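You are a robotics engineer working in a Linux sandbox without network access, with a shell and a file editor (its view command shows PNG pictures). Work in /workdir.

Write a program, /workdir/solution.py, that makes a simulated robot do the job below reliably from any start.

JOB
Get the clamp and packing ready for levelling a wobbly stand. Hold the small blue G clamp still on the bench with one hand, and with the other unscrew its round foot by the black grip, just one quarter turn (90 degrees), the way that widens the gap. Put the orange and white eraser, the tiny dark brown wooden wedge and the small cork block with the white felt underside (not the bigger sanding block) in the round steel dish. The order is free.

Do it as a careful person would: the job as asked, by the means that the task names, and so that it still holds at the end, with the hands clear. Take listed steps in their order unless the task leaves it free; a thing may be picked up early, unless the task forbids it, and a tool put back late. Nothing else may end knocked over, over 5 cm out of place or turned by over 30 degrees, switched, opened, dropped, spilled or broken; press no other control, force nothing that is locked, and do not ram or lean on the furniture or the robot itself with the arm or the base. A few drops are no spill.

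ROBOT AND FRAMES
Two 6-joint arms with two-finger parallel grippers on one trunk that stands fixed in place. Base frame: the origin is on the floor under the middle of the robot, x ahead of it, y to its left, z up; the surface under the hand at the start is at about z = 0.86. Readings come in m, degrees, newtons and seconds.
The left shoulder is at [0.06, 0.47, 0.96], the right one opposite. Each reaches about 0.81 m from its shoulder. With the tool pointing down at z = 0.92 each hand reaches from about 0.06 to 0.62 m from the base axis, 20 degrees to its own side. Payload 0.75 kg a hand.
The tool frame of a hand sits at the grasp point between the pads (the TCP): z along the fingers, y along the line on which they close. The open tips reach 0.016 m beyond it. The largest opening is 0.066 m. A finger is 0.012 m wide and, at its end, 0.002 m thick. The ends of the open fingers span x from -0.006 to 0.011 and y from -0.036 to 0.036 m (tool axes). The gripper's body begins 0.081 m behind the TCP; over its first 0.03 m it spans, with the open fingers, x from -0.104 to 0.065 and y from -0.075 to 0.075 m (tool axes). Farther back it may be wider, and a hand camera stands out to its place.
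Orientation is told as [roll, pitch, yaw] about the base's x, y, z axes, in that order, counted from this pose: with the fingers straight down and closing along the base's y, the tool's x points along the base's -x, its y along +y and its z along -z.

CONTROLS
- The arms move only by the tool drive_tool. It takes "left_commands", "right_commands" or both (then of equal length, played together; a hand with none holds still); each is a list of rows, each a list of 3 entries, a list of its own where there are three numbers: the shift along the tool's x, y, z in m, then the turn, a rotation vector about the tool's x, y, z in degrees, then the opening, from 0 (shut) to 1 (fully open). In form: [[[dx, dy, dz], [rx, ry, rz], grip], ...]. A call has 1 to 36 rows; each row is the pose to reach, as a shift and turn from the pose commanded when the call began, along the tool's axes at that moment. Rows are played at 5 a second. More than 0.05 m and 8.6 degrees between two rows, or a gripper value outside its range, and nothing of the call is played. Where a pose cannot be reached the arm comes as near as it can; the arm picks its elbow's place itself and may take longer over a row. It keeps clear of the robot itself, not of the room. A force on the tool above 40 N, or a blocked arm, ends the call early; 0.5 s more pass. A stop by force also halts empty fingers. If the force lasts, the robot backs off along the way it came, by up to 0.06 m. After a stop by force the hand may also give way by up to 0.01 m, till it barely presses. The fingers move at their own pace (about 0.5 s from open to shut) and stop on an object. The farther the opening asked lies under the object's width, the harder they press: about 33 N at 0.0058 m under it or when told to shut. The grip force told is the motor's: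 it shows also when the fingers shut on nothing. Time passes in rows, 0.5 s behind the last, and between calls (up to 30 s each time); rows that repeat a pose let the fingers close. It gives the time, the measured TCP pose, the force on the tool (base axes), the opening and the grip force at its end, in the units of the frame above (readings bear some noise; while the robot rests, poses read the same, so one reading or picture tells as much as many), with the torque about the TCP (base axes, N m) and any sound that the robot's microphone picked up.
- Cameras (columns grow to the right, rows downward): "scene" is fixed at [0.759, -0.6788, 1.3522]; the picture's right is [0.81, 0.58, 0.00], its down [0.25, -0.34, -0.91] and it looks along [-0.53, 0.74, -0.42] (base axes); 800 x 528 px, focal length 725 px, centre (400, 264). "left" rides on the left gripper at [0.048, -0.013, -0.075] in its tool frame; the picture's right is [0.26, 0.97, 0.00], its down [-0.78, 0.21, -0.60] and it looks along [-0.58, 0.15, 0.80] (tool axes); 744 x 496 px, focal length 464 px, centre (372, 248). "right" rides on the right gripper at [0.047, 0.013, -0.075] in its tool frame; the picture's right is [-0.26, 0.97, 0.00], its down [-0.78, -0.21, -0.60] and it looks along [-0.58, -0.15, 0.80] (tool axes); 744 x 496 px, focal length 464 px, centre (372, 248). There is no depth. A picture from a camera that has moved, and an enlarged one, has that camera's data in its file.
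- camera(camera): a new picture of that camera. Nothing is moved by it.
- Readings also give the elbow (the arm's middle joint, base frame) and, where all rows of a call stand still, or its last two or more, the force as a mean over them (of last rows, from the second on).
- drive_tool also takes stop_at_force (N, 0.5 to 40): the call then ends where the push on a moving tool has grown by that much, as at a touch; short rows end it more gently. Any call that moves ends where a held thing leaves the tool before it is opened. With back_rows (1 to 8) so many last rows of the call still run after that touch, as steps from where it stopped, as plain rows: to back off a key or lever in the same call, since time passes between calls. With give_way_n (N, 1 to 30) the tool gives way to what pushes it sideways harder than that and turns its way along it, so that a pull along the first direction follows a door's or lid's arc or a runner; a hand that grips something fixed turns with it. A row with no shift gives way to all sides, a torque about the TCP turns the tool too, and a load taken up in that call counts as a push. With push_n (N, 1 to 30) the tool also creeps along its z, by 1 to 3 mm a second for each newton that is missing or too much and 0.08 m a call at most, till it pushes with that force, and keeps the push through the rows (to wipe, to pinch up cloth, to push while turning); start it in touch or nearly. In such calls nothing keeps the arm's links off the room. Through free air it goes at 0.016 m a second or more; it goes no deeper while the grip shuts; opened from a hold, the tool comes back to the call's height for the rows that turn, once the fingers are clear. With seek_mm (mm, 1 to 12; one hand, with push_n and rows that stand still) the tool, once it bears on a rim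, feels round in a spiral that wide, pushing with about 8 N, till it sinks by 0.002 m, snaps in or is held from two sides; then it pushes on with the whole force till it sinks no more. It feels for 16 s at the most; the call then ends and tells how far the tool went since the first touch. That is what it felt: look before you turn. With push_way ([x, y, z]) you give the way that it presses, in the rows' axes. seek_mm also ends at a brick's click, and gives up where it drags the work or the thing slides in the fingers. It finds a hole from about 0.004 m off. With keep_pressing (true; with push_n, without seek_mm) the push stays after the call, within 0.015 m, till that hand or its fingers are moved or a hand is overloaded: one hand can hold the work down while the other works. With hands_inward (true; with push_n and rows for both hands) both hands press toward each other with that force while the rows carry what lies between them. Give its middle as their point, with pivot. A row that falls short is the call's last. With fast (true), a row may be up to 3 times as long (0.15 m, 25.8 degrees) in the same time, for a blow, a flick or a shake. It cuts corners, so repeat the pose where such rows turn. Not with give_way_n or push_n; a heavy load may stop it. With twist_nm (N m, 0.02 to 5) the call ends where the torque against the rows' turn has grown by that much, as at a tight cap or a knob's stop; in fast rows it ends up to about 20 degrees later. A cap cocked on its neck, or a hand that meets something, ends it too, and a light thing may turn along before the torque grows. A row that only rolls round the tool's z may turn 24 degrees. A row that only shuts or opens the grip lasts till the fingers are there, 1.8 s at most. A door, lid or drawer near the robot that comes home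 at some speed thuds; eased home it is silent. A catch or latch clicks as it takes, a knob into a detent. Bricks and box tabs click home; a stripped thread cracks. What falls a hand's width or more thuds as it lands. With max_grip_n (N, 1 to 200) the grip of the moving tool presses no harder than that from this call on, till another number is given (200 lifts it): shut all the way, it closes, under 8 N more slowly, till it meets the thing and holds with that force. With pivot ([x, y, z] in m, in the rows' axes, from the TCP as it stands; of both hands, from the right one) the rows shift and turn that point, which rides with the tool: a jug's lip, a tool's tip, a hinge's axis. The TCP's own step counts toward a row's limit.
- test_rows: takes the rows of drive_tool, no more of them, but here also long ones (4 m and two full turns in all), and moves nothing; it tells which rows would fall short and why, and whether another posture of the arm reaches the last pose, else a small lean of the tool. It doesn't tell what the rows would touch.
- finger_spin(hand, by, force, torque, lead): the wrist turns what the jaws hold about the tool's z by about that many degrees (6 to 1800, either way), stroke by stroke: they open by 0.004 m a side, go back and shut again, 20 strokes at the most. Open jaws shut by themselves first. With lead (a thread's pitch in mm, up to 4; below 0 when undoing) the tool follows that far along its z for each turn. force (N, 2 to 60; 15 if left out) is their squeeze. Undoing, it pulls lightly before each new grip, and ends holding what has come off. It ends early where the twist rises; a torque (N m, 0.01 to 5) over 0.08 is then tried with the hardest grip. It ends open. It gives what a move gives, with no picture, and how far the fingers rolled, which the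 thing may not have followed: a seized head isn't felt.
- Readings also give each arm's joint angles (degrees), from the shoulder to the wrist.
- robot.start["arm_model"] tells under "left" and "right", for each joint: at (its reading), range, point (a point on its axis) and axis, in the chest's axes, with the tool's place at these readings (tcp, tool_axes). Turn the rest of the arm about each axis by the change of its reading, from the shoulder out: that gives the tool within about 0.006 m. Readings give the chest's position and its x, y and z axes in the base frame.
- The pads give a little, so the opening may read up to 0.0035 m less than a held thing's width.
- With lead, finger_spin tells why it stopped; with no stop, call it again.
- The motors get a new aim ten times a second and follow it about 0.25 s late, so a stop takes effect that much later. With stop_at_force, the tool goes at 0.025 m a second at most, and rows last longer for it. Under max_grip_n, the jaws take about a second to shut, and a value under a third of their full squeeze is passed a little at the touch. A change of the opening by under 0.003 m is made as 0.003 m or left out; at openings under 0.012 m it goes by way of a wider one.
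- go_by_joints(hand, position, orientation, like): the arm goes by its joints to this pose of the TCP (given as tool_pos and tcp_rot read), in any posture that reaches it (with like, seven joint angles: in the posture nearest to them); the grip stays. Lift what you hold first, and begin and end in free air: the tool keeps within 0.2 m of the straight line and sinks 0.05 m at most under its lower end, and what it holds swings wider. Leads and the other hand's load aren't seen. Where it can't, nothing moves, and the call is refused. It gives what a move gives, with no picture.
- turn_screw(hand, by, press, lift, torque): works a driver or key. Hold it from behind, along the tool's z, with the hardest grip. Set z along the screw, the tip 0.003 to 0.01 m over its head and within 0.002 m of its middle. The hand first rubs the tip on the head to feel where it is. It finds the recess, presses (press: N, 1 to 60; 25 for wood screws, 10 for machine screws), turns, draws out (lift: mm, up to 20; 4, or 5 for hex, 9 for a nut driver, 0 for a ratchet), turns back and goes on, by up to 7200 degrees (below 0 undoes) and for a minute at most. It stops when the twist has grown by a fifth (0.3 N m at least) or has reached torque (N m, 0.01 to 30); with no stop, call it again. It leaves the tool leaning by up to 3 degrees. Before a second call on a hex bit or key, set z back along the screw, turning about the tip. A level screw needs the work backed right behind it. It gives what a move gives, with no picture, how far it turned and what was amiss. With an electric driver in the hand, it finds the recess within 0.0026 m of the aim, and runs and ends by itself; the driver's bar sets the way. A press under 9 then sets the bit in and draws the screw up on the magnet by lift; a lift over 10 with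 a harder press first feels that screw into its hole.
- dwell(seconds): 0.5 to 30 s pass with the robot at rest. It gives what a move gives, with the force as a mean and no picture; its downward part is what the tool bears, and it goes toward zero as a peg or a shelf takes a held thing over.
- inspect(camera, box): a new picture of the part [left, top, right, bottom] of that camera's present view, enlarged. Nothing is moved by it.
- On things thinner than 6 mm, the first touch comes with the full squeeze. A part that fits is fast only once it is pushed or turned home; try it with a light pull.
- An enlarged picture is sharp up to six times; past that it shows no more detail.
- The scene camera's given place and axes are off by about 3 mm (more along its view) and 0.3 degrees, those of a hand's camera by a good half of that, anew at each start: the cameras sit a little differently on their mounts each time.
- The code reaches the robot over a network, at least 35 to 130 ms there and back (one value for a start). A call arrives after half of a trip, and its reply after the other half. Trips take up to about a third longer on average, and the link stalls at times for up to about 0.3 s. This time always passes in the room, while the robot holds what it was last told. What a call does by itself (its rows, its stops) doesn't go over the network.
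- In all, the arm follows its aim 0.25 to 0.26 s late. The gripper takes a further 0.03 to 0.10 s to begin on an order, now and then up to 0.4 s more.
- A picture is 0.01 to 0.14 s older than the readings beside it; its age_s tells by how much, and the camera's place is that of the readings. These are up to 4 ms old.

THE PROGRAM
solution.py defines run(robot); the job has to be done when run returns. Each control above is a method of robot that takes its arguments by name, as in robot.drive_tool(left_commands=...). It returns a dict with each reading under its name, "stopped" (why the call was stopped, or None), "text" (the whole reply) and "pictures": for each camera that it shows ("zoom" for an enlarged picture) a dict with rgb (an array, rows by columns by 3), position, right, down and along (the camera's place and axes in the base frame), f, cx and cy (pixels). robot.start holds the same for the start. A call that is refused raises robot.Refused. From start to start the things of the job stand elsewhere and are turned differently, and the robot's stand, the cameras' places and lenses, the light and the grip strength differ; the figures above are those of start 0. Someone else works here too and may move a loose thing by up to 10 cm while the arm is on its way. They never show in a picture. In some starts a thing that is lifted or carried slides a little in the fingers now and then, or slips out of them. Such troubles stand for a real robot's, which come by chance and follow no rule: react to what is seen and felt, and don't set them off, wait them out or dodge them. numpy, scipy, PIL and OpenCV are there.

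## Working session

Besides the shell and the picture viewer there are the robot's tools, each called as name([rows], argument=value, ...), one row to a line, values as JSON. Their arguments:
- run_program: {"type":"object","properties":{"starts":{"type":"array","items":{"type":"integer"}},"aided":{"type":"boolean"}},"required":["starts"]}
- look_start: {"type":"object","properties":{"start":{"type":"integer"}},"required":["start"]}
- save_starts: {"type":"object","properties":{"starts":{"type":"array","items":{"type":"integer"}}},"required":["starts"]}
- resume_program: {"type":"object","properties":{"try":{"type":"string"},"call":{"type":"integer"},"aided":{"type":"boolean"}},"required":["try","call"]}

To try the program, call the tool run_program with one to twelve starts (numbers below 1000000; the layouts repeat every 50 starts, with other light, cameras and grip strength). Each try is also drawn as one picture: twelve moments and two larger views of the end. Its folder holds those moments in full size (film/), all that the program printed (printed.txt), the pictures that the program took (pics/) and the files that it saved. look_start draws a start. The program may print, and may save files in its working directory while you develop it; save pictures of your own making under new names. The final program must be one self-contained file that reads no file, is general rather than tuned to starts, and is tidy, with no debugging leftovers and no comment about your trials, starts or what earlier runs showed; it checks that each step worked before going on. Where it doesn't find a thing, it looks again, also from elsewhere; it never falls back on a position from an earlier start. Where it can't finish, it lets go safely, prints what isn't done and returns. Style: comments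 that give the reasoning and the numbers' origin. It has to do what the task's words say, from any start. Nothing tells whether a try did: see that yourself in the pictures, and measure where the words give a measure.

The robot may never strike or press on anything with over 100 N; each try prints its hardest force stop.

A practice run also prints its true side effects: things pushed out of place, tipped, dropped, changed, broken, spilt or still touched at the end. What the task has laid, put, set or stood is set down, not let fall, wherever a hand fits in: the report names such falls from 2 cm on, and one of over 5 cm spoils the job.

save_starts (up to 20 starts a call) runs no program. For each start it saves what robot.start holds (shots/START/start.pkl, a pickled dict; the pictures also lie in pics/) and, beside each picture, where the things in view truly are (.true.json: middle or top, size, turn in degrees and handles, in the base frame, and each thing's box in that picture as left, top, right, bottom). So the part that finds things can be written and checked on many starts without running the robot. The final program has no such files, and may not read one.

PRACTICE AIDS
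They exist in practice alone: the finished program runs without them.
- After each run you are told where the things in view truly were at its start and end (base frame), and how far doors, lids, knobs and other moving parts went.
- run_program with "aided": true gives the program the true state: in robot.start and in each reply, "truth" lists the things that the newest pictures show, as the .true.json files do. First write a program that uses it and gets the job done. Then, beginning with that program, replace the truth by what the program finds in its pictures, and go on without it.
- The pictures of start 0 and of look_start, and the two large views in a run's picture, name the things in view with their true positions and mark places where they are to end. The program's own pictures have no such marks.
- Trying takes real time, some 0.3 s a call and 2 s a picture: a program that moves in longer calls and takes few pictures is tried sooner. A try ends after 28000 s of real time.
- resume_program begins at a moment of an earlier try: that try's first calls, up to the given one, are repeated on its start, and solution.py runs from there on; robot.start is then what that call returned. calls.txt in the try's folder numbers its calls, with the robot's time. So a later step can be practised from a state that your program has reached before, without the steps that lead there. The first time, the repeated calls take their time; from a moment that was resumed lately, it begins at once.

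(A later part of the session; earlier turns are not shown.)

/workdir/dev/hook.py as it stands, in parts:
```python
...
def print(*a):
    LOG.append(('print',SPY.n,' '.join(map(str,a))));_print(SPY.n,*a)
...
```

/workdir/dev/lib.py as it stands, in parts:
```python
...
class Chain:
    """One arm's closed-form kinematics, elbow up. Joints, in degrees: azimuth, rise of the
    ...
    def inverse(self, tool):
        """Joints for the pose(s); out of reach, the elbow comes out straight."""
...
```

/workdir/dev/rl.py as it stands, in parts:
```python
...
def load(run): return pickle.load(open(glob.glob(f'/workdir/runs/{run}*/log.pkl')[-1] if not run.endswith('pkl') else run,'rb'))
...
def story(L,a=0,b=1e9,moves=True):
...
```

run_program(starts=[4,6,7,9,10,11,12,14,16,17], aided=true)

```text
start 4: the program ran to its end; ended at 277 s after 173 calls; force stops 3, the hardest at 40 N; side effects: none; picture: runs/011_start4/film.png
truly, at the start (base frame, m): small G clamp middle [0.415, 0.012, 0.872], turned -90.0 degrees; small G clamp screw middle [0.39, -0.084, 0.872], turned to 0.0 degrees (shut -4320.0, open 2880.0); eraser middle [0.587, 0.16, 0.866], turned -47.0 degrees; steel parts dish middle [0.55, -0.01, 0.881], turned -90.0 degrees; mahogany wedge middle [0.444, 0.372, 0.87], turned 39.0 degrees; felt-faced cork rubbing block middle [0.432, -0.233, 0.876], turned -129.0 degrees; small G clamp pad middle [0.39, 0.011, 0.872], slid to 0.0 (shut -0.036, open 0.024); maple headstock veneer middle [0.595, -0.22, 0.861], turned -93.0 degrees; slotted rosewood fingerboard middle [0.31, 0.55, 0.863], turned -90.0 degrees
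truly, at the end (base frame, m): small G clamp middle [0.417, 0.015, 0.872], turned -89.0 degrees; small G clamp screw middle [0.393, -0.082, 0.872], turned to 89.4 degrees (shut -4320.0, open 2880.0); eraser middle [0.544, 0.025, 0.88], turned -3.0 degrees; steel parts dish middle [0.549, 0.06, 0.881], turned -94.0 degrees; mahogany wedge middle [0.579, 0.076, 0.884], turned 97.0 degrees; felt-faced cork rubbing block middle [0.532, 0.064, 0.89], turned -170.0 degrees; slotted rosewood fingerboard middle [0.31, 0.55, 0.863], turned -90.0 degrees; mahogany block middle [0.6, 0.51, 0.872], turned -116.0 degrees; cavity cover template middle [0.544, -0.65, 0.862], turned -90.0 degrees; maple headstock veneer middle [0.595, -0.22, 0.861], turned -93.0 degrees; vernier caliper middle [0.562, -0.642, 0.866], turned -106.0 degrees; black pickup bobbin middle [0.67, 0.38, 0.867], turned -74.0 degrees; maple block middle [0.595, 0.65, 0.872], turned -73.0 degrees
truly, parts that move: small G clamp screw turns from -4320 (shut) to 2880 (open) degrees: 0 at the start, -0.2 to 92.5 on the way, 89.4 at the end; small G clamp pad slides from -36 (shut) to 24 (open) mm: 0 at the start, 0 to 0.8 on the way, 0.7 at the end; caliper slider slides from 0 (shut) to 110 (open) mm: -0 at the start, -0 to -0 on the way, -0 at the end; winder speed dial turns from 0 (shut) to 180 (open) degrees: 0 at the start, 0 to 0 on the way, 0 at the end; drill table clamp turns from 0 (shut) to 95 (open) degrees: 95 at the start, 95 to 95 on the way, 95 at the end; counter reset key slides from 0 (shut) to 2 (open) mm: -0 at the start, -0 to -0 on the way, -0 at the end
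9 the dish has moved
calls 173 sim 277 real 434

start 6: the program ran to its end; ended at 345 s after 215 calls; force stops 0; side effects: parts dish was pushed out of place; picture: runs/011_start6/film.png
truly, at the start (base frame, m): small G clamp middle [0.415, 0.012, 0.872], turned -90.0 degrees; small G clamp screw middle [0.39, -0.084, 0.872], turned to 0.0 degrees (shut -4320.0, open 2880.0); eraser middle [0.571, 0.155, 0.866], turned 90.0 degrees; steel parts dish middle [0.55, -0.01, 0.881], turned -90.0 degrees; mahogany wedge middle [0.489, 0.22, 0.87], turned 58.0 degrees; felt-faced cork rubbing block middle [0.296, -0.053, 0.876], turned 58.0 degrees; small G clamp pad middle [0.39, 0.011, 0.872], slid to 0.0 (shut -0.036, open 0.024); maple headstock veneer middle [0.595, -0.22, 0.861], turned -93.0 degrees; middle bench drawer middle [0.453, -0.2, 0.731], slid to 0.0 (shut 0.0, open 0.34)
truly, at the end (base frame, m): small G clamp middle [0.418, 0.011, 0.872], turned -89.0 degrees; small G clamp screw middle [0.394, -0.086, 0.872], turned to 92.3 degrees (shut -4320.0, open 2880.0); eraser middle [0.504, 0.02, 0.88], turned 142.0 degrees; steel parts dish middle [0.531, 0.044, 0.881], turned -102.0 degrees; mahogany wedge middle [0.555, 0.023, 0.884], turned -2.0 degrees; felt-faced cork rubbing block middle [0.532, 0.068, 0.89], turned 10.0 degrees; slotted rosewood fingerboard middle [0.31, 0.55, 0.863], turned -90.0 degrees; caliper slider middle [0.584, -0.589, 0.867], slid to -0.0 (shut 0.0, open 0.11); cavity cover template middle [0.545, -0.65, 0.862], turned -90.0 degrees; maple headstock veneer middle [0.595, -0.22, 0.861], turned -93.0 degrees; vernier caliper middle [0.562, -0.642, 0.866], turned -106.0 degrees
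truly, parts that move: small G clamp screw turns from -4320 (shut) to 2880 (open) degrees: 0 at the start, 0 to 92.3 on the way, 92.3 at the end; small G clamp pad slides from -36 (shut) to 24 (open) mm: 0 at the start, 0 to 0.8 on the way, 0.8 at the end; middle bench drawer slides from 0 (shut) to 340 (open) mm: 0 at the start, 0 to 0 on the way, 0 at the end; caliper slider slides from 0 (shut) to 110 (open) mm: -0 at the start, -0 to -0 on the way, -0 at the end; glue pot dial turns from 0 (shut) to 180 (open) degrees: 0 at the start, 0 to 0 on the way, 0 at the end; left bench drawer slides from 0 (shut) to 340 (open) mm: 0 at the start, 0 to 0 on the way, 0 at the end
52 the dish has moved
72 the wedge has moved
calls 215 sim 345 real 542

start 7: the program ran to its end; ended at 397 s after 235 calls; force stops 1, the hardest at 40 N; side effects: none; picture: runs/011_start7/film.png
truly, at the start (base frame, m): small G clamp middle [0.415, 0.012, 0.872], turned -90.0 degrees; small G clamp screw middle [0.39, -0.084, 0.872], turned to 0.0 degrees (shut -4320.0, open 2880.0); eraser middle [0.584, 0.238, 0.866], turned 70.0 degrees; steel parts dish middle [0.55, -0.01, 0.881], turned -90.0 degrees; mahogany wedge middle [0.458, 0.279, 0.87], turned 95.0 degrees; felt-faced cork rubbing block middle [0.354, -0.302, 0.876], turned -9.0 degrees; small G clamp pad middle [0.39, 0.011, 0.872], slid to 0.0 (shut -0.036, open 0.024); maple headstock veneer middle [0.595, -0.22, 0.861], turned -93.0 degrees; middle bench drawer middle [0.453, -0.2, 0.731], slid to 0.0 (shut 0.0, open 0.34)
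truly, at the end (base frame, m): small G clamp middle [0.416, 0.013, 0.872], turned -91.0 degrees; small G clamp screw middle [0.39, -0.083, 0.872], turned to 90.9 degrees (shut -4320.0, open 2880.0); eraser middle [0.535, -0.047, 0.88], turned 157.0 degrees; steel parts dish middle [0.55, -0.01, 0.881], turned -90.0 degrees; mahogany wedge middle [0.573, -0.024, 0.898], turned 126.0 degrees; felt-faced cork rubbing block middle [0.542, 0.005, 0.89], turned 47.0 degrees; slotted rosewood fingerboard middle [0.31, 0.55, 0.863], turned -90.0 degrees; mahogany block middle [0.6, 0.51, 0.872], turned -116.0 degrees; caliper slider middle [0.584, -0.589, 0.867], slid to -0.0 (shut 0.0, open 0.11); maple headstock veneer middle [0.595, -0.22, 0.861], turned -93.0 degrees; cavity cover template middle [0.544, -0.65, 0.862], turned -90.0 degrees; vernier caliper middle [0.562, -0.642, 0.866], turned -106.0 degrees; middle bench drawer middle [0.453, -0.2, 0.731], slid to 0.0 (shut 0.0, open 0.34); black pickup bobbin middle [0.67, 0.38, 0.867], turned -74.0 degrees; small G clamp pad middle [0.391, 0.012, 0.872], slid to 0.0008 (shut -0.036, open 0.024)
truly, parts that move: small G clamp screw turns from -4320 (shut) to 2880 (open) degrees: 0 at the start, 0 to 90.9 on the way, 90.9 at the end; small G clamp pad slides from -36 (shut) to 24 (open) mm: 0 at the start, 0 to 0.8 on the way, 0.8 at the end; middle bench drawer slides from 0 (shut) to 340 (open) mm: 0 at the start, 0 to 0 on the way, 0 at the end; caliper slider slides from 0 (shut) to 110 (open) mm: -0 at the start, -0 to -0 on the way, -0 at the end; winder speed dial turns from 0 (shut) to 180 (open) degrees: 0 at the start, 0 to 0 on the way, 0 at the end
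24 the left arm was stopped in row 7 (left hand): the held thing left the tool; the commanded pose is now the measured one
31 the dish has moved
68 the dish has moved
74 the dish has moved
80 the dish has moved
230 the dish is nowhere to be seen
calls 235 sim 397 real 548

start 9: the program ran to its end; ended at 269 s after 164 calls; force stops 0; side effects: none; picture: runs/011_start9/film.png
truly, at the start (base frame, m): small G clamp middle [0.415, -0.038, 0.872], turned -90.0 degrees; small G clamp screw middle [0.39, -0.134, 0.872], turned to 0.0 degrees (shut -4320.0, open 2880.0); eraser middle [0.562, 0.125, 0.866], turned -92.0 degrees; steel parts dish middle [0.55, -0.06, 0.881], turned -90.0 degrees; mahogany wedge middle [0.462, 0.243, 0.87], turned -102.0 degrees; felt-faced cork rubbing block middle [0.277, -0.219, 0.876], turned -180.0 degrees; small G clamp pad middle [0.39, -0.039, 0.872], slid to 0.0 (shut -0.036, open 0.024); maple headstock veneer middle [0.595, -0.27, 0.861], turned -93.0 degrees
truly, at the end (base frame, m): small G clamp middle [0.417, -0.037, 0.872], turned -90.0 degrees; small G clamp screw middle [0.392, -0.133, 0.872], turned to 90.6 degrees (shut -4320.0, open 2880.0); eraser middle [0.582, -0.045, 0.88], turned -69.0 degrees; steel parts dish middle [0.55, -0.06, 0.881], turned -90.0 degrees; mahogany wedge middle [0.542, -0.024, 0.884], turned 110.0 degrees; felt-faced cork rubbing block middle [0.538, -0.076, 0.89], turned -161.0 degrees; slotted rosewood fingerboard middle [0.31, 0.5, 0.863], turned -90.0 degrees; maple headstock veneer middle [0.595, -0.27, 0.861], turned -93.0 degrees; caliper slider middle [0.584, -0.639, 0.867], slid to -0.0 (shut 0.0, open 0.11); small G clamp pad middle [0.392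, -0.039, 0.872], slid to 0.0008 (shut -0.036, open 0.024); cavity cover template middle [0.545, -0.7, 0.862], turned -90.0 degrees
truly, parts that move: small G clamp screw turns from -4320 (shut) to 2880 (open) degrees: 0 at the start, -0.3 to 90.6 on the way, 90.6 at the end; small G clamp pad slides from -36 (shut) to 24 (open) mm: 0 at the start, 0 to 0.8 on the way, 0.8 at the end; caliper slider slides from 0 (shut) to 110 (open) mm: -0 at the start, -0 to -0 on the way, -0 at the end; glue pot dial turns from 0 (shut) to 180 (open) degrees: 0 at the start, 0 to 0 on the way, 0 at the end; middle bench drawer slides from 0 (shut) to 340 (open) mm: 0 at the start, 0 to 0 on the way, 0 at the end
calls 164 sim 269 real 413

start 10: the program ran to its end; ended at 408 s after 242 calls; force stops 0; side effects: none; picture: runs/011_start10/film.png
truly, at the start (base frame, m): small G clamp middle [0.415, 0.012, 0.872], turned -90.0 degrees; small G clamp screw middle [0.39, -0.084, 0.872], turned to 0.0 degrees (shut -4320.0, open 2880.0); eraser middle [0.574, 0.152, 0.866], turned -127.0 degrees; steel parts dish middle [0.548, -0.019, 0.881], turned 179.0 degrees; mahogany wedge middle [0.32, 0.205, 0.87], turned -72.0 degrees; felt-faced cork rubbing block middle [0.342, -0.278, 0.876], turned 61.0 degrees; small G clamp pad middle [0.39, 0.011, 0.872], slid to 0.0 (shut -0.036, open 0.024); maple headstock veneer middle [0.595, -0.22, 0.861], turned -93.0 degrees
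truly, at the end (base frame, m): small G clamp middle [0.416, 0.006, 0.872], turned -92.0 degrees; small G clamp screw middle [0.389, -0.089, 0.872], turned to 0.0 degrees (shut -4320.0, open 2880.0); eraser middle [0.545, -0.054, 0.88], turned -8.0 degrees; steel parts dish middle [0.548, -0.019, 0.881], turned 179.0 degrees; mahogany wedge middle [0.588, -0.013, 0.884], turned -66.0 degrees; felt-faced cork rubbing block middle [0.536, -0.001, 0.89], turned 78.0 degrees; slotted rosewood fingerboard middle [0.31, 0.55, 0.863], turned -90.0 degrees; mahogany block middle [0.6, 0.51, 0.872], turned -116.0 degrees; maple headstock veneer middle [0.595, -0.22, 0.861], turned -93.0 degrees; cavity cover template middle [0.545, -0.65, 0.862], turned -90.0 degrees; vernier caliper middle [0.562, -0.642, 0.866], turned -106.0 degrees
truly, parts that move: small G clamp screw turns from -4320 (shut) to 2880 (open) degrees: 0 at the start, 0 to 0 on the way, 0 at the end; small G clamp pad slides from -36 (shut) to 24 (open) mm: 0 at the start, 0 to 0 on the way, 0 at the end; caliper slider slides from 0 (shut) to 110 (open) mm: -0 at the start, -0 to -0 on the way, -0 at the end; winder speed dial turns from 0 (shut) to 180 (open) degrees: 0 at the start, 0 to 0 on the way, 0 at the end; winder platter turns from 0 (shut) to 360 (open) degrees: 0 at the start, 0 to 0 on the way, 0 at the end; glue pot dial turns from 0 (shut) to 180 (open) degrees: 0 at the start, 0 to 0 on the way, 0 at the end; middle bench drawer slides from 0 (shut) to 340 (open) mm: 0 at the start, 0 to 0 on the way, 0 at the end
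23 the left arm was stopped in row 6 (left hand): the held thing left the tool; the commanded pose is now the measured one
124 the clamp has moved
146 the clamp has moved
169 the clamp has moved
191 the clamp has moved
212 the clamp has moved
235 the clamp has moved
242 Not done: the quarter turn
calls 242 sim 408 real 546

start 11: the program ran to its end; ended at 327 s after 201 calls; force stops 1, the hardest at 40 N; side effects: none; picture: runs/011_start11/film.png
truly, at the start (base frame, m): small G clamp middle [0.365, -0.038, 0.872], turned -90.0 degrees; small G clamp screw middle [0.34, -0.134, 0.872], turned to 0.0 degrees (shut -4320.0, open 2880.0); eraser middle [0.522, 0.119, 0.866], turned -89.0 degrees; steel parts dish middle [0.5, -0.06, 0.881], turned -90.0 degrees; mahogany wedge middle [0.379, 0.235, 0.87], turned -152.0 degrees; felt-faced cork rubbing block middle [0.298, -0.301, 0.876], turned 112.0 degrees; small G clamp pad middle [0.34, -0.039, 0.872], slid to 0.0 (shut -0.036, open 0.024); maple headstock veneer middle [0.545, -0.27, 0.861], turned -93.0 degrees; glue brush middle [0.65, -0.229, 0.867], turned -77.0 degrees; sponge middle [0.64, -0.04, 0.876]; black humbucker pickup middle [0.67, -0.43, 0.869], turned -69.0 degrees; sanding block middle [0.65, 0.2, 0.875], turned -63.0 degrees
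truly, at the end (base frame, m): small G clamp middle [0.366, -0.04, 0.872], turned -88.0 degrees; small G clamp screw middle [0.345, -0.137, 0.872], turned to 90.7 degrees (shut -4320.0, open 2880.0); eraser middle [0.513, -0.004, 0.88], turned -91.0 degrees; steel parts dish middle [0.476, -0.005, 0.881], turned -90.0 degrees; mahogany wedge middle [0.477, -0.05, 0.884], turned 172.0 degrees; felt-faced cork rubbing block middle [0.458, 0.004, 0.89], turned -94.0 degrees; slotted rosewood fingerboard middle [0.26, 0.5, 0.863], turned -90.0 degrees; maple headstock veneer middle [0.545, -0.27, 0.861], turned -93.0 degrees; black pickup bobbin middle [0.62, 0.33, 0.867], turned -74.0 degrees; caliper slider middle [0.534, -0.639, 0.867], slid to -0.0 (shut 0.0, open 0.11); small G clamp pad middle [0.342, -0.043, 0.872], slid to 0.0008 (shut -0.036, open 0.024); cavity cover template middle [0.495, -0.7, 0.862], turned -90.0 degrees; vernier caliper middle [0.512, -0.692, 0.866], turned -106.0 degrees; black humbucker pickup middle [0.67, -0.43, 0.869], turned -69.0 degrees
truly, parts that move: small G clamp screw turns from -4320 (shut) to 2880 (open) degrees: 0 at the start, 0 to 90.7 on the way, 90.7 at the end; small G clamp pad slides from -36 (shut) to 24 (open) mm: 0 at the start, 0 to 0.8 on the way, 0.8 at the end; glue pot dial turns from 0 (shut) to 180 (open) degrees: 0 at the start, 0 to 0 on the way, 0 at the end; caliper slider slides from 0 (shut) to 110 (open) mm: -0 at the start, -0 to -0 on the way, -0 at the end; counter reset key slides from 0 (shut) to 2 (open) mm: -0 at the start, -0 to -0 on the way, -0 at the end; winder speed dial turns from 0 (shut) to 180 (open) degrees: 0 at the start, 0 to 0 on the way, 0 at the end; middle bench drawer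 slides from 0 (shut) to 340 (open) mm: 0 at the start, 0 to 0 on the way, 0 at the end
9 the dish is out of sight
calls 201 sim 327 real 504

start 12: the program ran to its end; ended at 604 s after 312 calls; force stops 2, the hardest at 40 N; side effects: none; picture: runs/011_start12/film.png
truly, at the start (base frame, m): small G clamp middle [0.42, 0.095, 0.872], turned -93.0 degrees; small G clamp screw middle [0.39, 0.0, 0.872], turned to 0.0 degrees (shut -4320.0, open 2880.0); eraser middle [0.682, 0.204, 0.866], turned 165.0 degrees; steel parts dish middle [0.55, 0.09, 0.881], turned -90.0 degrees; mahogany wedge middle [0.414, 0.321, 0.87], turned 33.0 degrees; felt-faced cork rubbing block middle [0.286, -0.045, 0.876], turned -159.0 degrees; small G clamp pad middle [0.395, 0.095, 0.872], slid to 0.0 (shut -0.036, open 0.024); maple headstock veneer middle [0.595, -0.12, 0.861], turned -93.0 degrees; middle bench drawer middle [0.453, -0.1, 0.731], slid to 0.0 (shut 0.0, open 0.34)
truly, at the end (base frame, m): small G clamp middle [0.429, 0.097, 0.872], turned -89.0 degrees; small G clamp screw middle [0.406, 0.0, 0.872], turned to 92.2 degrees (shut -4320.0, open 2880.0); eraser middle [0.554, 0.054, 0.88], turned -178.0 degrees; steel parts dish middle [0.55, 0.09, 0.881], turned -90.0 degrees; mahogany wedge middle [0.581, 0.108, 0.884], turned -58.0 degrees; felt-faced cork rubbing block middle [0.286, -0.045, 0.876], turned -159.0 degrees; slotted rosewood fingerboard middle [0.31, 0.65, 0.863], turned -90.0 degrees; cavity cover template middle [0.544, -0.55, 0.862], turned -90.0 degrees; caliper slider middle [0.584, -0.489, 0.867], slid to -0.0 (shut 0.0, open 0.11); vernier caliper middle [0.562, -0.542, 0.866], turned -106.0 degrees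; small G clamp pad middle [0.404, 0.095, 0.872], slid to 0.0008 (shut -0.036, open 0.024); body routing template middle [0.37, -0.738, 0.868], turned -90.0 degrees; mahogany block middle [0.6, 0.61, 0.872], turned -116.0 degrees; black pickup bobbin middle [0.67, 0.48, 0.867], turned -74.0 degrees
truly, parts that move: small G clamp screw turns from -4320 (shut) to 2880 (open) degrees: 0 at the start, 0 to 92.2 on the way, 92.2 at the end; small G clamp pad slides from -36 (shut) to 24 (open) mm: 0 at the start, 0 to 0.8 on the way, 0.8 at the end; middle bench drawer slides from 0 (shut) to 340 (open) mm: 0 at the start, 0 to 0 on the way, 0 at the end; caliper slider slides from 0 (shut) to 110 (open) mm: -0 at the start, -0 to -0 on the way, -0 at the end; winder speed dial turns from 0 (shut) to 180 (open) degrees: 0 at the start, 0 to 0 on the way, 0 at the end; counter reset key slides from 0 (shut) to 2 (open) mm: -0 at the start, -0 to -0 on the way, -0 at the end; drill table clamp turns from 0 (shut) to 95 (open) degrees: 95 at the start, 95 to 95 on the way, 95 at the end; test box toggle switch turns from 32 (shut) to -32 (open) degrees: 32 at the start, 32 to 32 on the way, 32 at the end
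66 the dish is out of sight
92 the cork block is nowhere to be seen
105 the cork block is out of sight
137 the clamp is out of sight
189 the clamp is out of sight
247 the dish is out of sight
277 the cork block is nowhere to be seen
309 the cork block is nowhere to be seen
312 Not done: the cork block isn't seen in the dish
calls 312 sim 604 real 832

start 14: the program ran to its end; ended at 294 s after 180 calls; force stops 1, the hardest at 40 N; side effects: none; picture: runs/011_start14/film.png
truly, at the start (base frame, m): small G clamp middle [0.415, 0.062, 0.872], turned -90.0 degrees; small G clamp screw middle [0.39, -0.034, 0.872], turned to 0.0 degrees (shut -4320.0, open 2880.0); eraser middle [0.579, 0.19, 0.866], turned -123.0 degrees; steel parts dish middle [0.55, 0.04, 0.881], turned -90.0 degrees; mahogany wedge middle [0.45, 0.255, 0.87], turned -1.0 degrees; felt-faced cork rubbing block middle [0.376, -0.159, 0.876], turned -15.0 degrees; small G clamp pad middle [0.39, 0.061, 0.872], slid to 0.0 (shut -0.036, open 0.024); maple headstock veneer middle [0.595, -0.17, 0.861], turned -93.0 degrees; middle bench drawer middle [0.453, -0.15, 0.731], slid to 0.0 (shut 0.0, open 0.34)
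truly, at the end (base frame, m): small G clamp middle [0.416, 0.059, 0.872], turned -89.0 degrees; small G clamp screw middle [0.393, -0.038, 0.872], turned to 92.3 degrees (shut -4320.0, open 2880.0); eraser middle [0.522, -0.048, 0.88], turned 156.0 degrees; steel parts dish middle [0.536, -0.01, 0.881], turned -88.0 degrees; mahogany wedge middle [0.576, -0.023, 0.884], turned -89.0 degrees; felt-faced cork rubbing block middle [0.531, 0.005, 0.89], turned -115.0 degrees; slotted rosewood fingerboard middle [0.31, 0.6, 0.863], turned -90.0 degrees; caliper slider middle [0.584, -0.539, 0.867], slid to -0.0 (shut 0.0, open 0.11); cavity cover template middle [0.545, -0.6, 0.862], turned -90.0 degrees; vernier caliper middle [0.562, -0.592, 0.866], turned -106.0 degrees; small G clamp pad middle [0.391, 0.056, 0.872], slid to 0.0008 (shut -0.036, open 0.024); maple headstock veneer middle [0.595, -0.17, 0.861], turned -93.0 degrees
truly, parts that move: small G clamp screw turns from -4320 (shut) to 2880 (open) degrees: 0 at the start, 0 to 92.3 on the way, 92.3 at the end; small G clamp pad slides from -36 (shut) to 24 (open) mm: 0 at the start, 0 to 0.8 on the way, 0.8 at the end; middle bench drawer slides from 0 (shut) to 340 (open) mm: 0 at the start, 0 to 0 on the way, 0 at the end; caliper slider slides from 0 (shut) to 110 (open) mm: -0 at the start, -0 to -0 on the way, -0 at the end
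9 the dish has moved
calls 180 sim 294 real 474

start 16: the program ran to its end; ended at 519 s after 297 calls; force stops 0; side effects: none; picture: runs/011_start16/film.png
truly, at the start (base frame, m): small G clamp middle [0.415, 0.012, 0.872], turned -90.0 degrees; small G clamp screw middle [0.39, -0.084, 0.872], turned to 0.0 degrees (shut -4320.0, open 2880.0); eraser middle [0.597, 0.246, 0.866], turned -70.0 degrees; steel parts dish middle [0.542, 0.001, 0.881], turned -3.0 degrees; mahogany wedge middle [0.461, 0.135, 0.87], turned 35.0 degrees; felt-faced cork rubbing block middle [0.297, -0.23, 0.876], turned 169.0 degrees; small G clamp pad middle [0.39, 0.011, 0.872], slid to 0.0 (shut -0.036, open 0.024); maple headstock veneer middle [0.595, -0.22, 0.861], turned -93.0 degrees; middle bench drawer middle [0.453, -0.2, 0.731], slid to 0.0 (shut 0.0, open 0.34)
truly, at the end (base frame, m): small G clamp middle [0.42, 0.014, 0.872], turned -89.0 degrees; small G clamp screw middle [0.396, -0.083, 0.872], turned to 94.2 degrees (shut -4320.0, open 2880.0); eraser middle [0.585, -0.03, 0.88], turned -48.0 degrees; steel parts dish middle [0.555, -0.055, 0.881], turned -1.0 degrees; mahogany wedge middle [0.545, -0.028, 0.884], turned -45.0 degrees; felt-faced cork rubbing block middle [0.56, -0.079, 0.89], turned -2.0 degrees; slotted rosewood fingerboard middle [0.31, 0.55, 0.863], turned -90.0 degrees; mahogany block middle [0.6, 0.51, 0.872], turned -116.0 degrees; caliper slider middle [0.584, -0.589, 0.867], slid to -0.0 (shut 0.0, open 0.11); cavity cover template middle [0.544, -0.65, 0.862], turned -90.0 degrees; maple headstock veneer middle [0.595, -0.22, 0.861], turned -93.0 degrees; vernier caliper middle [0.562, -0.642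, 0.866], turned -106.0 degrees; black pickup bobbin middle [0.67, 0.38, 0.867], turned -74.0 degrees
truly, parts that move: small G clamp screw turns from -4320 (shut) to 2880 (open) degrees: 0 at the start, 0 to 94.2 on the way, 94.2 at the end; small G clamp pad slides from -36 (shut) to 24 (open) mm: 0 at the start, 0 to 0.8 on the way, 0.8 at the end; middle bench drawer slides from 0 (shut) to 340 (open) mm: 0 at the start, 0 to 0 on the way, 0 at the end; caliper slider slides from 0 (shut) to 110 (open) mm: -0 at the start, -0 to -0 on the way, -0 at the end; winder speed dial turns from 0 (shut) to 180 (open) degrees: 0 at the start, 0 to 0 on the way, 0 at the end; glue pot dial turns from 0 (shut) to 180 (open) degrees: 0 at the start, 0 to 0 on the way, 0 at the end; left bench drawer slides from 0 (shut) to 340 (open) mm: 0 at the start, 0 to 0 on the way, 0 at the end; polarity switch turns from -28 (shut) to 28 (open) degrees: -28 at the start, -28 to -28 on the way, -28 at the end
9 the dish has moved
103 the dish is nowhere to be seen
125 the dish is nowhere to be seen
149 the dish is nowhere to be seen
171 the dish is nowhere to be seen
193 the dish is nowhere to be seen
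215 the dish is nowhere to be seen
297 Not done: the cork block isn't seen in the dish
calls 297 sim 519 real 732

start 17: the program ran to its end; ended at 359 s after 221 calls; force stops 1, the hardest at 40 N; side effects: none; picture: runs/011_start17/film.png
truly, at the start (base frame, m): small G clamp middle [0.415, 0.012, 0.872], turned -90.0 degrees; small G clamp screw middle [0.39, -0.084, 0.872], turned to 0.0 degrees (shut -4320.0, open 2880.0); eraser middle [0.555, 0.149, 0.866], turned -174.0 degrees; steel parts dish middle [0.555, -0.038, 0.881], turned -177.0 degrees; mahogany wedge middle [0.319, 0.279, 0.87], turned -73.0 degrees; felt-faced cork rubbing block middle [0.499, -0.224, 0.876], turned 33.0 degrees; small G clamp pad middle [0.39, 0.011, 0.872], slid to 0.0 (shut -0.036, open 0.024); maple headstock veneer middle [0.595, -0.22, 0.861], turned -93.0 degrees; middle bench drawer middle [0.453, -0.2, 0.731], slid to 0.0 (shut 0.0, open 0.34)
truly, at the end (base frame, m): small G clamp middle [0.419, 0.016, 0.872], turned -89.0 degrees; small G clamp screw middle [0.396, -0.081, 0.872], turned to 90.7 degrees (shut -4320.0, open 2880.0); eraser middle [0.538, -0.07, 0.88], turned 154.0 degrees; steel parts dish middle [0.555, -0.038, 0.881], turned -177.0 degrees; mahogany wedge middle [0.592, -0.037, 0.884], turned -83.0 degrees; felt-faced cork rubbing block middle [0.545, -0.02, 0.89], turned 58.0 degrees; slotted rosewood fingerboard middle [0.31, 0.55, 0.863], turned -90.0 degrees; maple headstock veneer middle [0.595, -0.22, 0.861], turned -93.0 degrees; cavity cover template middle [0.544, -0.65, 0.862], turned -90.0 degrees; vernier caliper middle [0.562, -0.642, 0.866], turned -106.0 degrees; small G clamp pad middle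 [0.394, 0.014, 0.872], slid to 0.0008 (shut -0.036, open 0.024)
truly, parts that move: small G clamp screw turns from -4320 (shut) to 2880 (open) degrees: 0 at the start, 0 to 90.7 on the way, 90.7 at the end; small G clamp pad slides from -36 (shut) to 24 (open) mm: 0 at the start, 0 to 0.8 on the way, 0.8 at the end; middle bench drawer slides from 0 (shut) to 340 (open) mm: 0 at the start, 0 to 0 on the way, 0 at the end; caliper slider slides from 0 (shut) to 110 (open) mm: -0 at the start, -0 to -0 on the way, -0 at the end; winder speed dial turns from 0 (shut) to 180 (open) degrees: 0 at the start, 0 to 0 on the way, 0 at the end; counter reset key slides from 0 (shut) to 2 (open) mm: -0 at the start, -0 to -0 on the way, -0 at the end; left bench drawer slides from 0 (shut) to 340 (open) mm: 0 at the start, 0 to 0 on the way, 0 at the end; glue pot dial turns from 0 (shut) to 180 (open) degrees: 0 at the start, 0 to 0 on the way, 0 at the end
54 the wedge has met something on its way down
72 the wedge has moved
calls 221 sim 359 real 563
```

```bash
cd /workdir && cat > dev/tt.py <<'E'
from rl import *
# truth track of a thing
def track(L,key):
    last=None
    for e in L:
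        ts=e[4] if e[0]=='pic' else e[2].get('truth') if e[0]=='start' else None
        for t in ts or []:
            if key in t['name'] and 'pad' not in t['name'] and 'screw' not in t['name']:
                m=np.array(t['middle'])
                if last is None or norm(m-last)>0.0015: print(' truth',e[1],t['name'],(m*1000).round(),t.get('turn'));last=m
if __name__=='__main__':
    L=load(sys.argv[1])
    for k in sys.argv[2:]: track(L,k)
E
cd dev && python - <<'E'
from tt import *
L=load('011_start6')
print([t for t in L[0][2]['truth'] if 'dish' in t['name']])
track(L,'dish');track(L,'wedge')
story(L,30,75)
E
```

```text
[{'name': 'steel parts dish', 'centre': [0.55, -0.01, 0.881], 'size': [0.15, 0.146, 0.042], 'yaw': -90.0, 'tilt': 0, 'foot_top_z': [0.86, 0.902]}]Traceback (most recent call last):
  File "<stdin>", line 4, in <module>
  File "/workdir/dev/tt.py", line 9, in track
    m=np.array(t['middle'])
               ~^^^^^^^^^^
KeyError: 'middle'
```

```bash
cd /workdir && sed -i "s/t\['middle'\]/t['centre']/; s/t.get('turn')/t.get('yaw'),t.get('tilt')/" dev/tt.py && cd dev && python - <<'E'
from tt import *
L=load('011_start6')
track(L,'dish');track(L,'wedge')
story(L,30,75)
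E
```

```text
 truth 0 steel parts dish [550. -10. 881.] -90.0 0
 truth 36 steel parts dish [531.  44. 881.] -103.0 0
 truth 0 mahogany wedge [489. 220. 870.] 58.0 0
 truth 49 mahogany wedge [488. 219. 924.] 57.0 1
 truth 52 mahogany wedge [585.   1. 921.] 93.0 20
 truth 60 mahogany wedge [488. 220. 870.] 59.0 0
 truth 72 mahogany wedge [443. 179. 870.] 59.0 0
 truth 95 mahogany wedge [447. 179. 925.] 59.0 1
 truth 97 mahogany wedge [551.  30. 925.] -23.0 4
 truth 105 mahogany wedge [555.  24. 884.] -3.0 0
30 l hover/swing 8 to [ 448.  226. 1011.] err [ 1.2 -1.9 -7.2] 0.5
31 place wedge {'cost': 0.36, 'lying': [585.0, 1.0, 874.0], 'dish': [549.0, -8.0, 860.0]}
32 l pack/swing 11 to [557.  50. 950.] err [ -1.8   1.8 -21. ] 2.6
33 in dish cork block {'merit': 0.0, 'due': 0.0, 'at': None}
33 in dish wedge {'merit': 0.32, 'due': 0.0, 'at': [543.0, -29.0, 874.0]}
33 in dish eraser {'merit': 0.16, 'due': 1.0, 'at': [532.0, 2.0, 875.0]}
34 scene dish {'merit': 0.76, 'visible': 0.76, 'at': [556.0, -7.0, 860.0]}
35 l approach/swing 9 to [507. 255. 940.] err [ 1.5 -0.3 -5.6] 0.3
37 l grip 36.0 -> 35.9 F 0.1 [9.7, -4.0, -3.0]
38 l approach/straight 3 to [492. 231. 904.] err [ -2.7  -0.8 -13.5] 1.9
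40 l approach/settle 1 to [492. 231. 904.] err [-0.5  0.9 -6.5] 0.6
41 l approach/settle 1 to [492. 231. 904.] err [ 1.3  0.5 -4.1] 0.2
42 l approach/settle 1 to [492. 231. 904.] err [-1.9  1.3 -5.3] 0.7
43 l approach/straight 4 to [483. 214. 881.] err [ 2.4  8.6 -1.7] 0.8
44 l approach/settle 1 to [483. 214. 881.] err [-0.1  3.3 -1.9] 0.2
45 l approach/settle 1 to [483. 214. 881.] err [-0.4  0.5 -1.6] 0.5
46 l approach/settle 1 to [483. 214. 881.] err [-0.7  0.7 -1.5] 0.4
47 l grip 0.0 -> 18.9 F 32.5 [22.2, -5.4, -0.2]
48 l pick/straight 6 to [481. 213. 939.] err [-0.1  0.5 -5.8] 1.0
49 in hand wedge {'merit': 0.91, 'visible': 0.62, 'change': 0.9, 'angle': 0.53}
50 l rise/straight 1 to [480. 212. 944.] err [-0.1 -0.3 -2.2] 0.5
51 l pack/swing 16 to [581.  -0. 944.] err [  0.6  -0.4 -12.9] 1.0
52 scene dish {'merit': 0.66, 'visible': 0.71, 'at': [540.0, 46.0, 860.0]}
52 the dish has moved
53 l rise/straight 2 to [574.   6. 949.] err [ 0.4  0.7 -5. ] 0.2
54 l recover/swing 16 to [481. 213. 939.] err [ 0.5  0.2 -5.4] 0.7
55 l recover/straight 7 to [481. 213. 879.] err [ 1.3 -0.2 -0. ] 0.7
56 l grip 27.9 -> 26.7 F 0.1 [0.3, 1.9, 11.5]
57 l withdraw/straight 7 to [506. 254. 938.] err [-2.7  1.2 -6.6] 0.9
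58 l rise/straight 2 to [504. 256. 960.] err [-1.2  1.6 -6.6] 1.0
59 l hover/swing 18 to [ 465.   49. 1015.] err [-2.2 -1.1 -3.8] 1.1
61 l hover/swing 2 to [ 450.   93. 1023.] err [ 2.7 -1.3 -7.1] 0.5
62 in dish cork block {'merit': 0.0, 'due': 0.0, 'at': None}
62 in dish wedge {'merit': 0.34, 'due': 0.0, 'at': [450.0, 15.0, 896.0]}
62 in dish eraser {'merit': 0.69, 'due': 1.0, 'at': [508.0, 17.0, 874.0]}
63 l hover/swing 6 to [ 438.  223. 1011.] err [-2.3 -1.  -8. ] 1.5
64 place wedge {'cost': 1.47, 'lying': [512.0, 63.0, 874.0], 'dish': [530.0, 45.0, 860.0]}
65 l pack/swing 8 to [520. 109. 961.] err [ 0.9  0.2 -4.5] 0.5
66 in dish cork block {'merit': 0.0, 'due': 0.0, 'at': None}
66 in dish wedge {'merit': 0.37, 'due': 0.0, 'at': [499.0, -7.0, 884.0]}
66 in dish eraser {'merit': 0.5, 'due': 1.0, 'at': [503.0, 20.0, 874.0]}
67 scene dish {'merit': 0.72, 'visible': 0.89, 'at': [537.0, 44.0, 860.0]}
68 l approach/swing 25 to [462. 178. 947.] err [ 0.   0.3 -8.2] 0.9
70 l grip 36.0 -> 35.9 F 0.1 [11.5, -9.1, -1.3]
71 l approach/straight 4 to [472. 197. 907.] err [-2.2 -0.2 -6. ] 0.9
72 the wedge has moved
73 l withdraw/straight 7 to [453. 165. 968.] err [-2.1  0.6 -8.9] 1.3
74 l hover/swing 17 to [ 451.   93. 1023.] err [-0.3 -0.9 -5.9] 0.9
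75 in dish cork block {'merit': 0.0, 'due': 0.0, 'at': None}
75 in dish wedge {'merit': 0.0, 'due': 0.0, 'at': None}
75 in dish eraser {'merit': 0.79, 'due': 1.0, 'at': [507.0, 17.0, 875.0]}
```

```bash
cd /workdir/dev && cat > t_sag.py <<'E'
from tt import *
import collections
# distribution of z errors after follows, by caller
rows=collections.defaultdict(list)
for d in sorted(glob.glob('/workdir/runs/01[01]_*')):
    L=pickle.load(open(d+'/log.pkl','rb'));z=[]
    for e in L:
        if e[0]=='follow':
            f=e[2];dz=(f['tool']-f['target'])[2,3]*1000;rows['/'.join(f['by'][-2:])].append(dz);z.append(dz)
    print(d[14:],np.percentile(z,[0,5,50,95,100]).round(1))
for k,v in rows.items(): print(k,len(v),np.percentile(v,[0,5,50,95,100]).round(1))
E
python t_sag.py; python - <<'E'
from tt import *
L=load('011_start6');st=L[0][2];C=Chain(st['arm_model']['left'],np.array(st['chest position']))
for e in L:
    if e[0]=='follow' and e[1]<=52:
        f=e[2];qt=C.inverse(f['target']@inv(f['error']));qr=C.inverse(f['reading'])
        print(e[1],'/'.join(f['by'][-2:]),qt.round(0)[:3],'d',(qr-qt).round(2),'way',f['way'].astype(int),'ez %.1f'%((f['tool']-f['reading'])[2,3]*1000), f['learned'][:,1:3].round(2).ravel())
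E
```

```text
010_start1 [-6.5 -3.7  0.5  4.5  9.8]
010_start13 [-6.3 -3.2  0.2  2.8  5.1]
010_start15 [-10.1  -3.9   0.3   6.2  14.1]
010_start18 [-6.4 -3.4 -0.4  3.7  7.6]
010_start2 [-7.5 -3.5  0.2  2.7  4.8]
010_start20 [-40.9  -3.6  -0.3   3.2   6.8]
010_start21 [-38.9  -4.2   0.6   7.9  18.9]
010_start28 [-10.1  -4.1   0.    3.8   6. ]
010_start3 [-10.2  -4.   -0.1   4.2   9.4]
010_start5 [-5.4 -3.1  0.7 10.5 24.6]
011_start10 [-4.9 -2.5  2.1  8.9 18.2]
011_start11 [-5.7 -4.3  1.2  7.1 20.7]
011_start12 [-4.8 -2.3  0.5  4.9 10.2]
011_start14 [-16.2  -3.5   0.2   7.2  24.7]
011_start16 [-4.5 -2.3  0.2  2.2  4.9]
011_start17 [-5.1 -3.2  0.7  7.9 21.1]
011_start4 [-7.  -3.  -0.3  7.1 12.7]
011_start6 [-21.   -8.3  -2.2   2.    6.5]
011_start7 [-8.1 -2.8  1.6 10.  23.5]
011_start9 [-5.1 -2.3 -0.3  3.9  7.5]
park/swing 170 [-4.9 -3.2  0.   2.1  4.5]
hover/swing 381 [-10.3  -5.2  -0.2   7.2  16.3]
pack/swing 213 [-40.9  -5.5   1.2   9.8  18.9]
approach/swing 192 [-8.2 -3.8  0.2  4.1  8.2]
approach/straight 362 [-13.5  -3.2   0.1   4.3   8.4]
approach/settle 343 [-6.7 -3.   0.6  4.5  7.3]
pick/straight 65 [-10.1  -4.6  -0.3   2.9   7.2]
pack/straight 121 [-19.9  -3.1   2.4  14.1  24.7]
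rise/straight 73 [-40.6  -7.2  -0.2  11.6  21.1]
unscrew/hold_clamp 29 [0.6 1.3 2.  2.1 2.1]
unscrew/swing 29 [-5.  -2.4 -0.3  3.1  7.4]
unscrew/straight 29 [-3.9 -2.4  0.7  4.3  8.1]
<lambda>/unscrew 84 [-4.4 -3.3  0.3  4.5 10.2]
withdraw/straight 118 [-8.9 -3.2  0.1  5.2  8.5]
recover/swing 5 [-5.4 -5.3  2.3 10.1 11.7]
recover/straight 5 [-0.   1.2  7.9 10.7 10.8]
g/follow 14 [-0.6  0.8  7.  10.  10.4]
2 park/swing [-75.  20.   0.] d [ 0.01 -0.03  0.   -0.    0.07  0.01] way [-1  1  1  0 -1 -1] ez 0.0 [ 0.    0.    0.02 -0.09]
4 hover/swing [-46.  37.  25.] d [ 0.12 -0.18 -0.03 -0.1  -0.16  0.  ] way [ 1 -1 -1  1 -1  1] ez 0.0 [0.15 0.02 0.   0.  ]
6 hover/swing [-34.  39.  29.] d [-0.03 -0.26 -0.15 -0.1  -0.1   0.26] way [ 1  1  1 -1  1  1] ez 0.0 [0.15 0.02 0.2  0.12]
8 pack/swing [-45.  40.  47.] d [ 0.07  0.48 -0.21 -0.26  0.3   0.46] way [-1  1  1 -1 -1 -1] ez 0.4 [ 0.15  0.02 -0.14  0.29]
11 approach/swing [-19.  39.  47.] d [-0.13  0.07  0.16  0.81 -0.08 -0.23] way [ 1 -1  1 -1  1  1] ez 0.4 [ 0.11  0.02 -0.14  0.11]
14 approach/straight [-21.  34.  45.] d [-0.12  0.42  0.73  0.43 -0.55  0.18] way [-1 -1 -1 -1 -1  1] ez -4.0 [-0.23 -0.38 -0.14  0.11]
16 approach/straight [-22.  31.  44.] d [ 0.08 -0.12 -0.13 -0.08  0.18 -0.48] way [-1 -1 -1 -1 -1 -1] ez -4.8 [-0.23 -0.38 -0.14  0.11]
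18 pick/straight [-22.  33.  36.] d [ 0.   -0.65 -1.25  0.27  0.85 -0.62] way [-1  1 -1  1  1 -1] ez -4.8 [-0.23  0.02  0.26  0.11]
20 pack/swing [-44.  26.  24.] d [ 0.06  0.09  0.95 -0.36 -0.64  0.53] way [-1 -1 -1  1 -1 -1] ez -2.4 [-0.3  -0.38  0.26  0.11]
23 pack/swing [-44.  27.  25.] d [-0.18  0.36 -0.29  0.52  0.44 -0.51] way [-1  1  1  1  1 -1] ez -2.4 [-0.3  -0.38 -0.03  0.34]
24 pack/straight [-44.  22.  25.] d [ 0.11 -0.39 -1.03 -0.46  0.71 -0.14] way [ 1 -1 -1 -1 -1  1] ez -2.4 [-0.3  -0.38 -0.03  0.34]
26 pack/straight [-44.  27.  25.] d [ 0.01 -1.53  0.24 -0.07 -0.09 -0.2 ] way [ 1  1  1  1  1 -1] ez -2.4 [-0.3  -0.38  0.37  0.15]
27 rise/straight [-44.  26.  21.] d [-0.03 -1.31 -2.19  0.2   0.48 -0.36] way [ 1  1 -1  1  1 -1] ez -2.4 [-0.3   0.02  0.77  0.15]
28 hover/swing [-46.  39.  28.] d [ 0.13 -0.99 -0.48 -0.21 -0.51  0.06] way [-1  1  1  1  1  1] ez 0.0 [-0.3   0.02  1.    0.53]
30 hover/swing [-32.  51.  49.] d [-0.18 -0.71  0.23  0.12 -0.64  0.19] way [ 1  1  1 -1  1  1] ez 0.0 [-0.3   0.02  1.    0.35]
32 pack/swing [-36.  40.  50.] d [ 0.02 -1.78 -0.14  0.41  0.84 -0.71] way [-1 -1  1 -1 -1  1] ez 0.0 [0.1  0.02 1.   0.46]
35 approach/swing [-14.  44.  55.] d [-0.05 -0.7  -0.18  0.17 -0.36  0.08] way [ 1  1  1 -1  1  1] ez -0.0 [0.1  0.02 1.   0.6 ]
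38 approach/straight [-16.  42.  59.] d [-0.21 -1.62 -0.05  0.1   0.13 -0.33] way [-1 -1  1 -1 -1  1] ez -3.9 [0.5  0.02 1.   0.64]
40 approach/settle [-16.  42.  59.] d [ 0.03 -0.62  0.18  0.14 -0.21  0.03] way [ 1  1  1 -1 -1  1] ez -5.1 [0.5  0.02 1.   0.5 ]
41 approach/settle [-16.  42.  59.] d [ 0.05 -0.51 -0.14  0.11 -0.28  0.09] way [ 1  1 -1 -1  1  1] ez -5.2 [0.5  0.13 1.   0.5 ]
42 approach/settle [-16.  42.  59.] d [ 0.03 -0.39  0.4   0.12 -0.    0.45] way [-1  1  1 -1  1  1] ez -5.1 [0.5  0.13 1.   0.18]
43 approach/straight [-18.  41.  62.] d [ 1.05 -0.32 -0.14  0.12  0.7   0.22] way [-1 -1  1 -1 -1  1] ez -5.1 [0.5  0.02 1.   0.64]
44 approach/settle [-18.  41.  62.] d [ 0.28  0.19  0.66  0.17 -0.41  0.39] way [-1  1  1 -1 -1  1] ez -5.2 [0.5  0.02 0.85 0.24]
45 approach/settle [-18.  41.  62.] d [ 0.03 -0.38 -0.32  0.09  0.44  0.22] way [-1 -1 -1 -1  1 -1] ez -5.2 [0.8  0.28 0.85 0.24]
46 approach/settle [-18.  41.  62.] d [ 0.04 -0.26 -0.14  0.07  0.34  0.2 ] way [-1  1  1 -1 -1 -1] ez -5.2 [0.8  0.28 1.   0.36]
48 pick/straight [-18.  45.  57.] d [-0.24 -0.55 -0.09  0.81 -0.1  -0.1 ] way [-1  1 -1  1  1 -1] ez -5.2 [0.5  0.09 1.   0.64]
50 rise/straight [-19.  45.  56.] d [-0.07 -0.45 -0.34  0.07  0.29  0.19] way [-1  1 -1  1  1 -1] ez -5.2 [0.5  0.36 1.   0.64]
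51 pack/swing [-37.  22.  18.] d [ 0.04 -1.8  -1.44 -0.01  0.69  0.04] way [-1 -1 -1  1 -1 -1] ez -3.4 [0.9  0.76 1.   0.64]
```

```bash
cd /workdir && sed -n 20,30p runs/011_start6/calls.txt | cut -c1-400; ls runs/011_start6; cd dev; python - <<'E'
from tt import *
L=load('011_start6')
for e in L:
    if e[0]=='call' and 20<=e[1]<=28:
        r=e[4];print(e[1],e[2],len(e[3].get('left_commands',[])),{k[5:]:v for k,v in r.items() if k.startswith('left') and k[5:] in('tool_pos','wrist_force','finger_gap','joint angles')},[k for k in r if not k.startswith(('left','right'))])
E
```

```text
20 38.5 s drive_tool
21 38.6 s camera
22 38.7 s camera
23 43.0 s drive_tool
24 45.9 s drive_tool
25 47.1 s drive_tool
26 48.7 s drive_tool
27 49.8 s drive_tool
28 52.4 s drive_tool
29 52.5 s camera
30 55.2 s drive_tool
calls.txt
film
film.png
log.pkl
pics
printed.txt
solution.py
20 drive_tool 16 {'tool_pos': [0.5344, -0.0279, 0.9412], 'wrist_force': [11.7, -9.5, 5.2], 'finger_gap': 0.0208, 'joint angles': [43.9, 52.3, 0.0, 36.3, 10.4, 56.8, 22.3]} ['stopped', 'time', 'chest position', 'chest axes']
23 drive_tool 3 {'tool_pos': [0.5339, -0.0285, 0.9508], 'wrist_force': [29.9, -27.1, 2.9], 'finger_gap': 0.0208, 'joint angles': [44.1, 52.0, 0.0, 35.3, 9.6, 57.6, 23.2]} ['stopped', 'time', 'chest position', 'chest axes']
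24 drive_tool 8 {'tool_pos': [0.5421, -0.0362, 0.899], 'wrist_force': [-15.9, 14.8, 10.2], 'finger_gap': 0.0208, 'joint angles': [43.9, 57.5, 0.0, 34.6, 11.0, 53.2, 22.0]} ['stopped', 'time', 'chest position', 'chest axes']
25 drive_tool 3 {'tool_pos': [0.5409, -0.0394, 0.9001], 'wrist_force': [-10.3, 7.4, 10.0], 'finger_gap': 0.0294, 'joint angles': [44.1, 57.6, 0.0, 34.3, 11.3, 53.1, 21.9]} ['stopped', 'time', 'chest position', 'chest axes']
26 drive_tool 5 {'tool_pos': [0.534, -0.0276, 0.9256], 'wrist_force': [-6.0, 6.1, -8.3], 'finger_gap': 0.0297, 'joint angles': [44.0, 53.8, 0.0, 35.9, 10.0, 57.1, 23.1]} ['stopped', 'time', 'chest position', 'chest axes']
27 drive_tool 3 {'tool_pos': [0.5333, -0.0264, 0.9613], 'wrist_force': [2.8, -2.6, -5.7], 'finger_gap': 0.0297, 'joint angles': [43.9, 53.8, 0.0, 29.3, 9.4, 63.3, 24.4]} ['stopped', 'time', 'chest position', 'chest axes']
28 drive_tool 9 {'tool_pos': [0.469, 0.0471, 1.008], 'wrist_force': [24.0, -25.2, 8.3], 'finger_gap': 0.0659, 'joint angles': [46.0, 40.9, 0.0, 38.9, -0.3, 85.2, 1.8]} ['stopped', 'time', 'chest position', 'chest axes']
```

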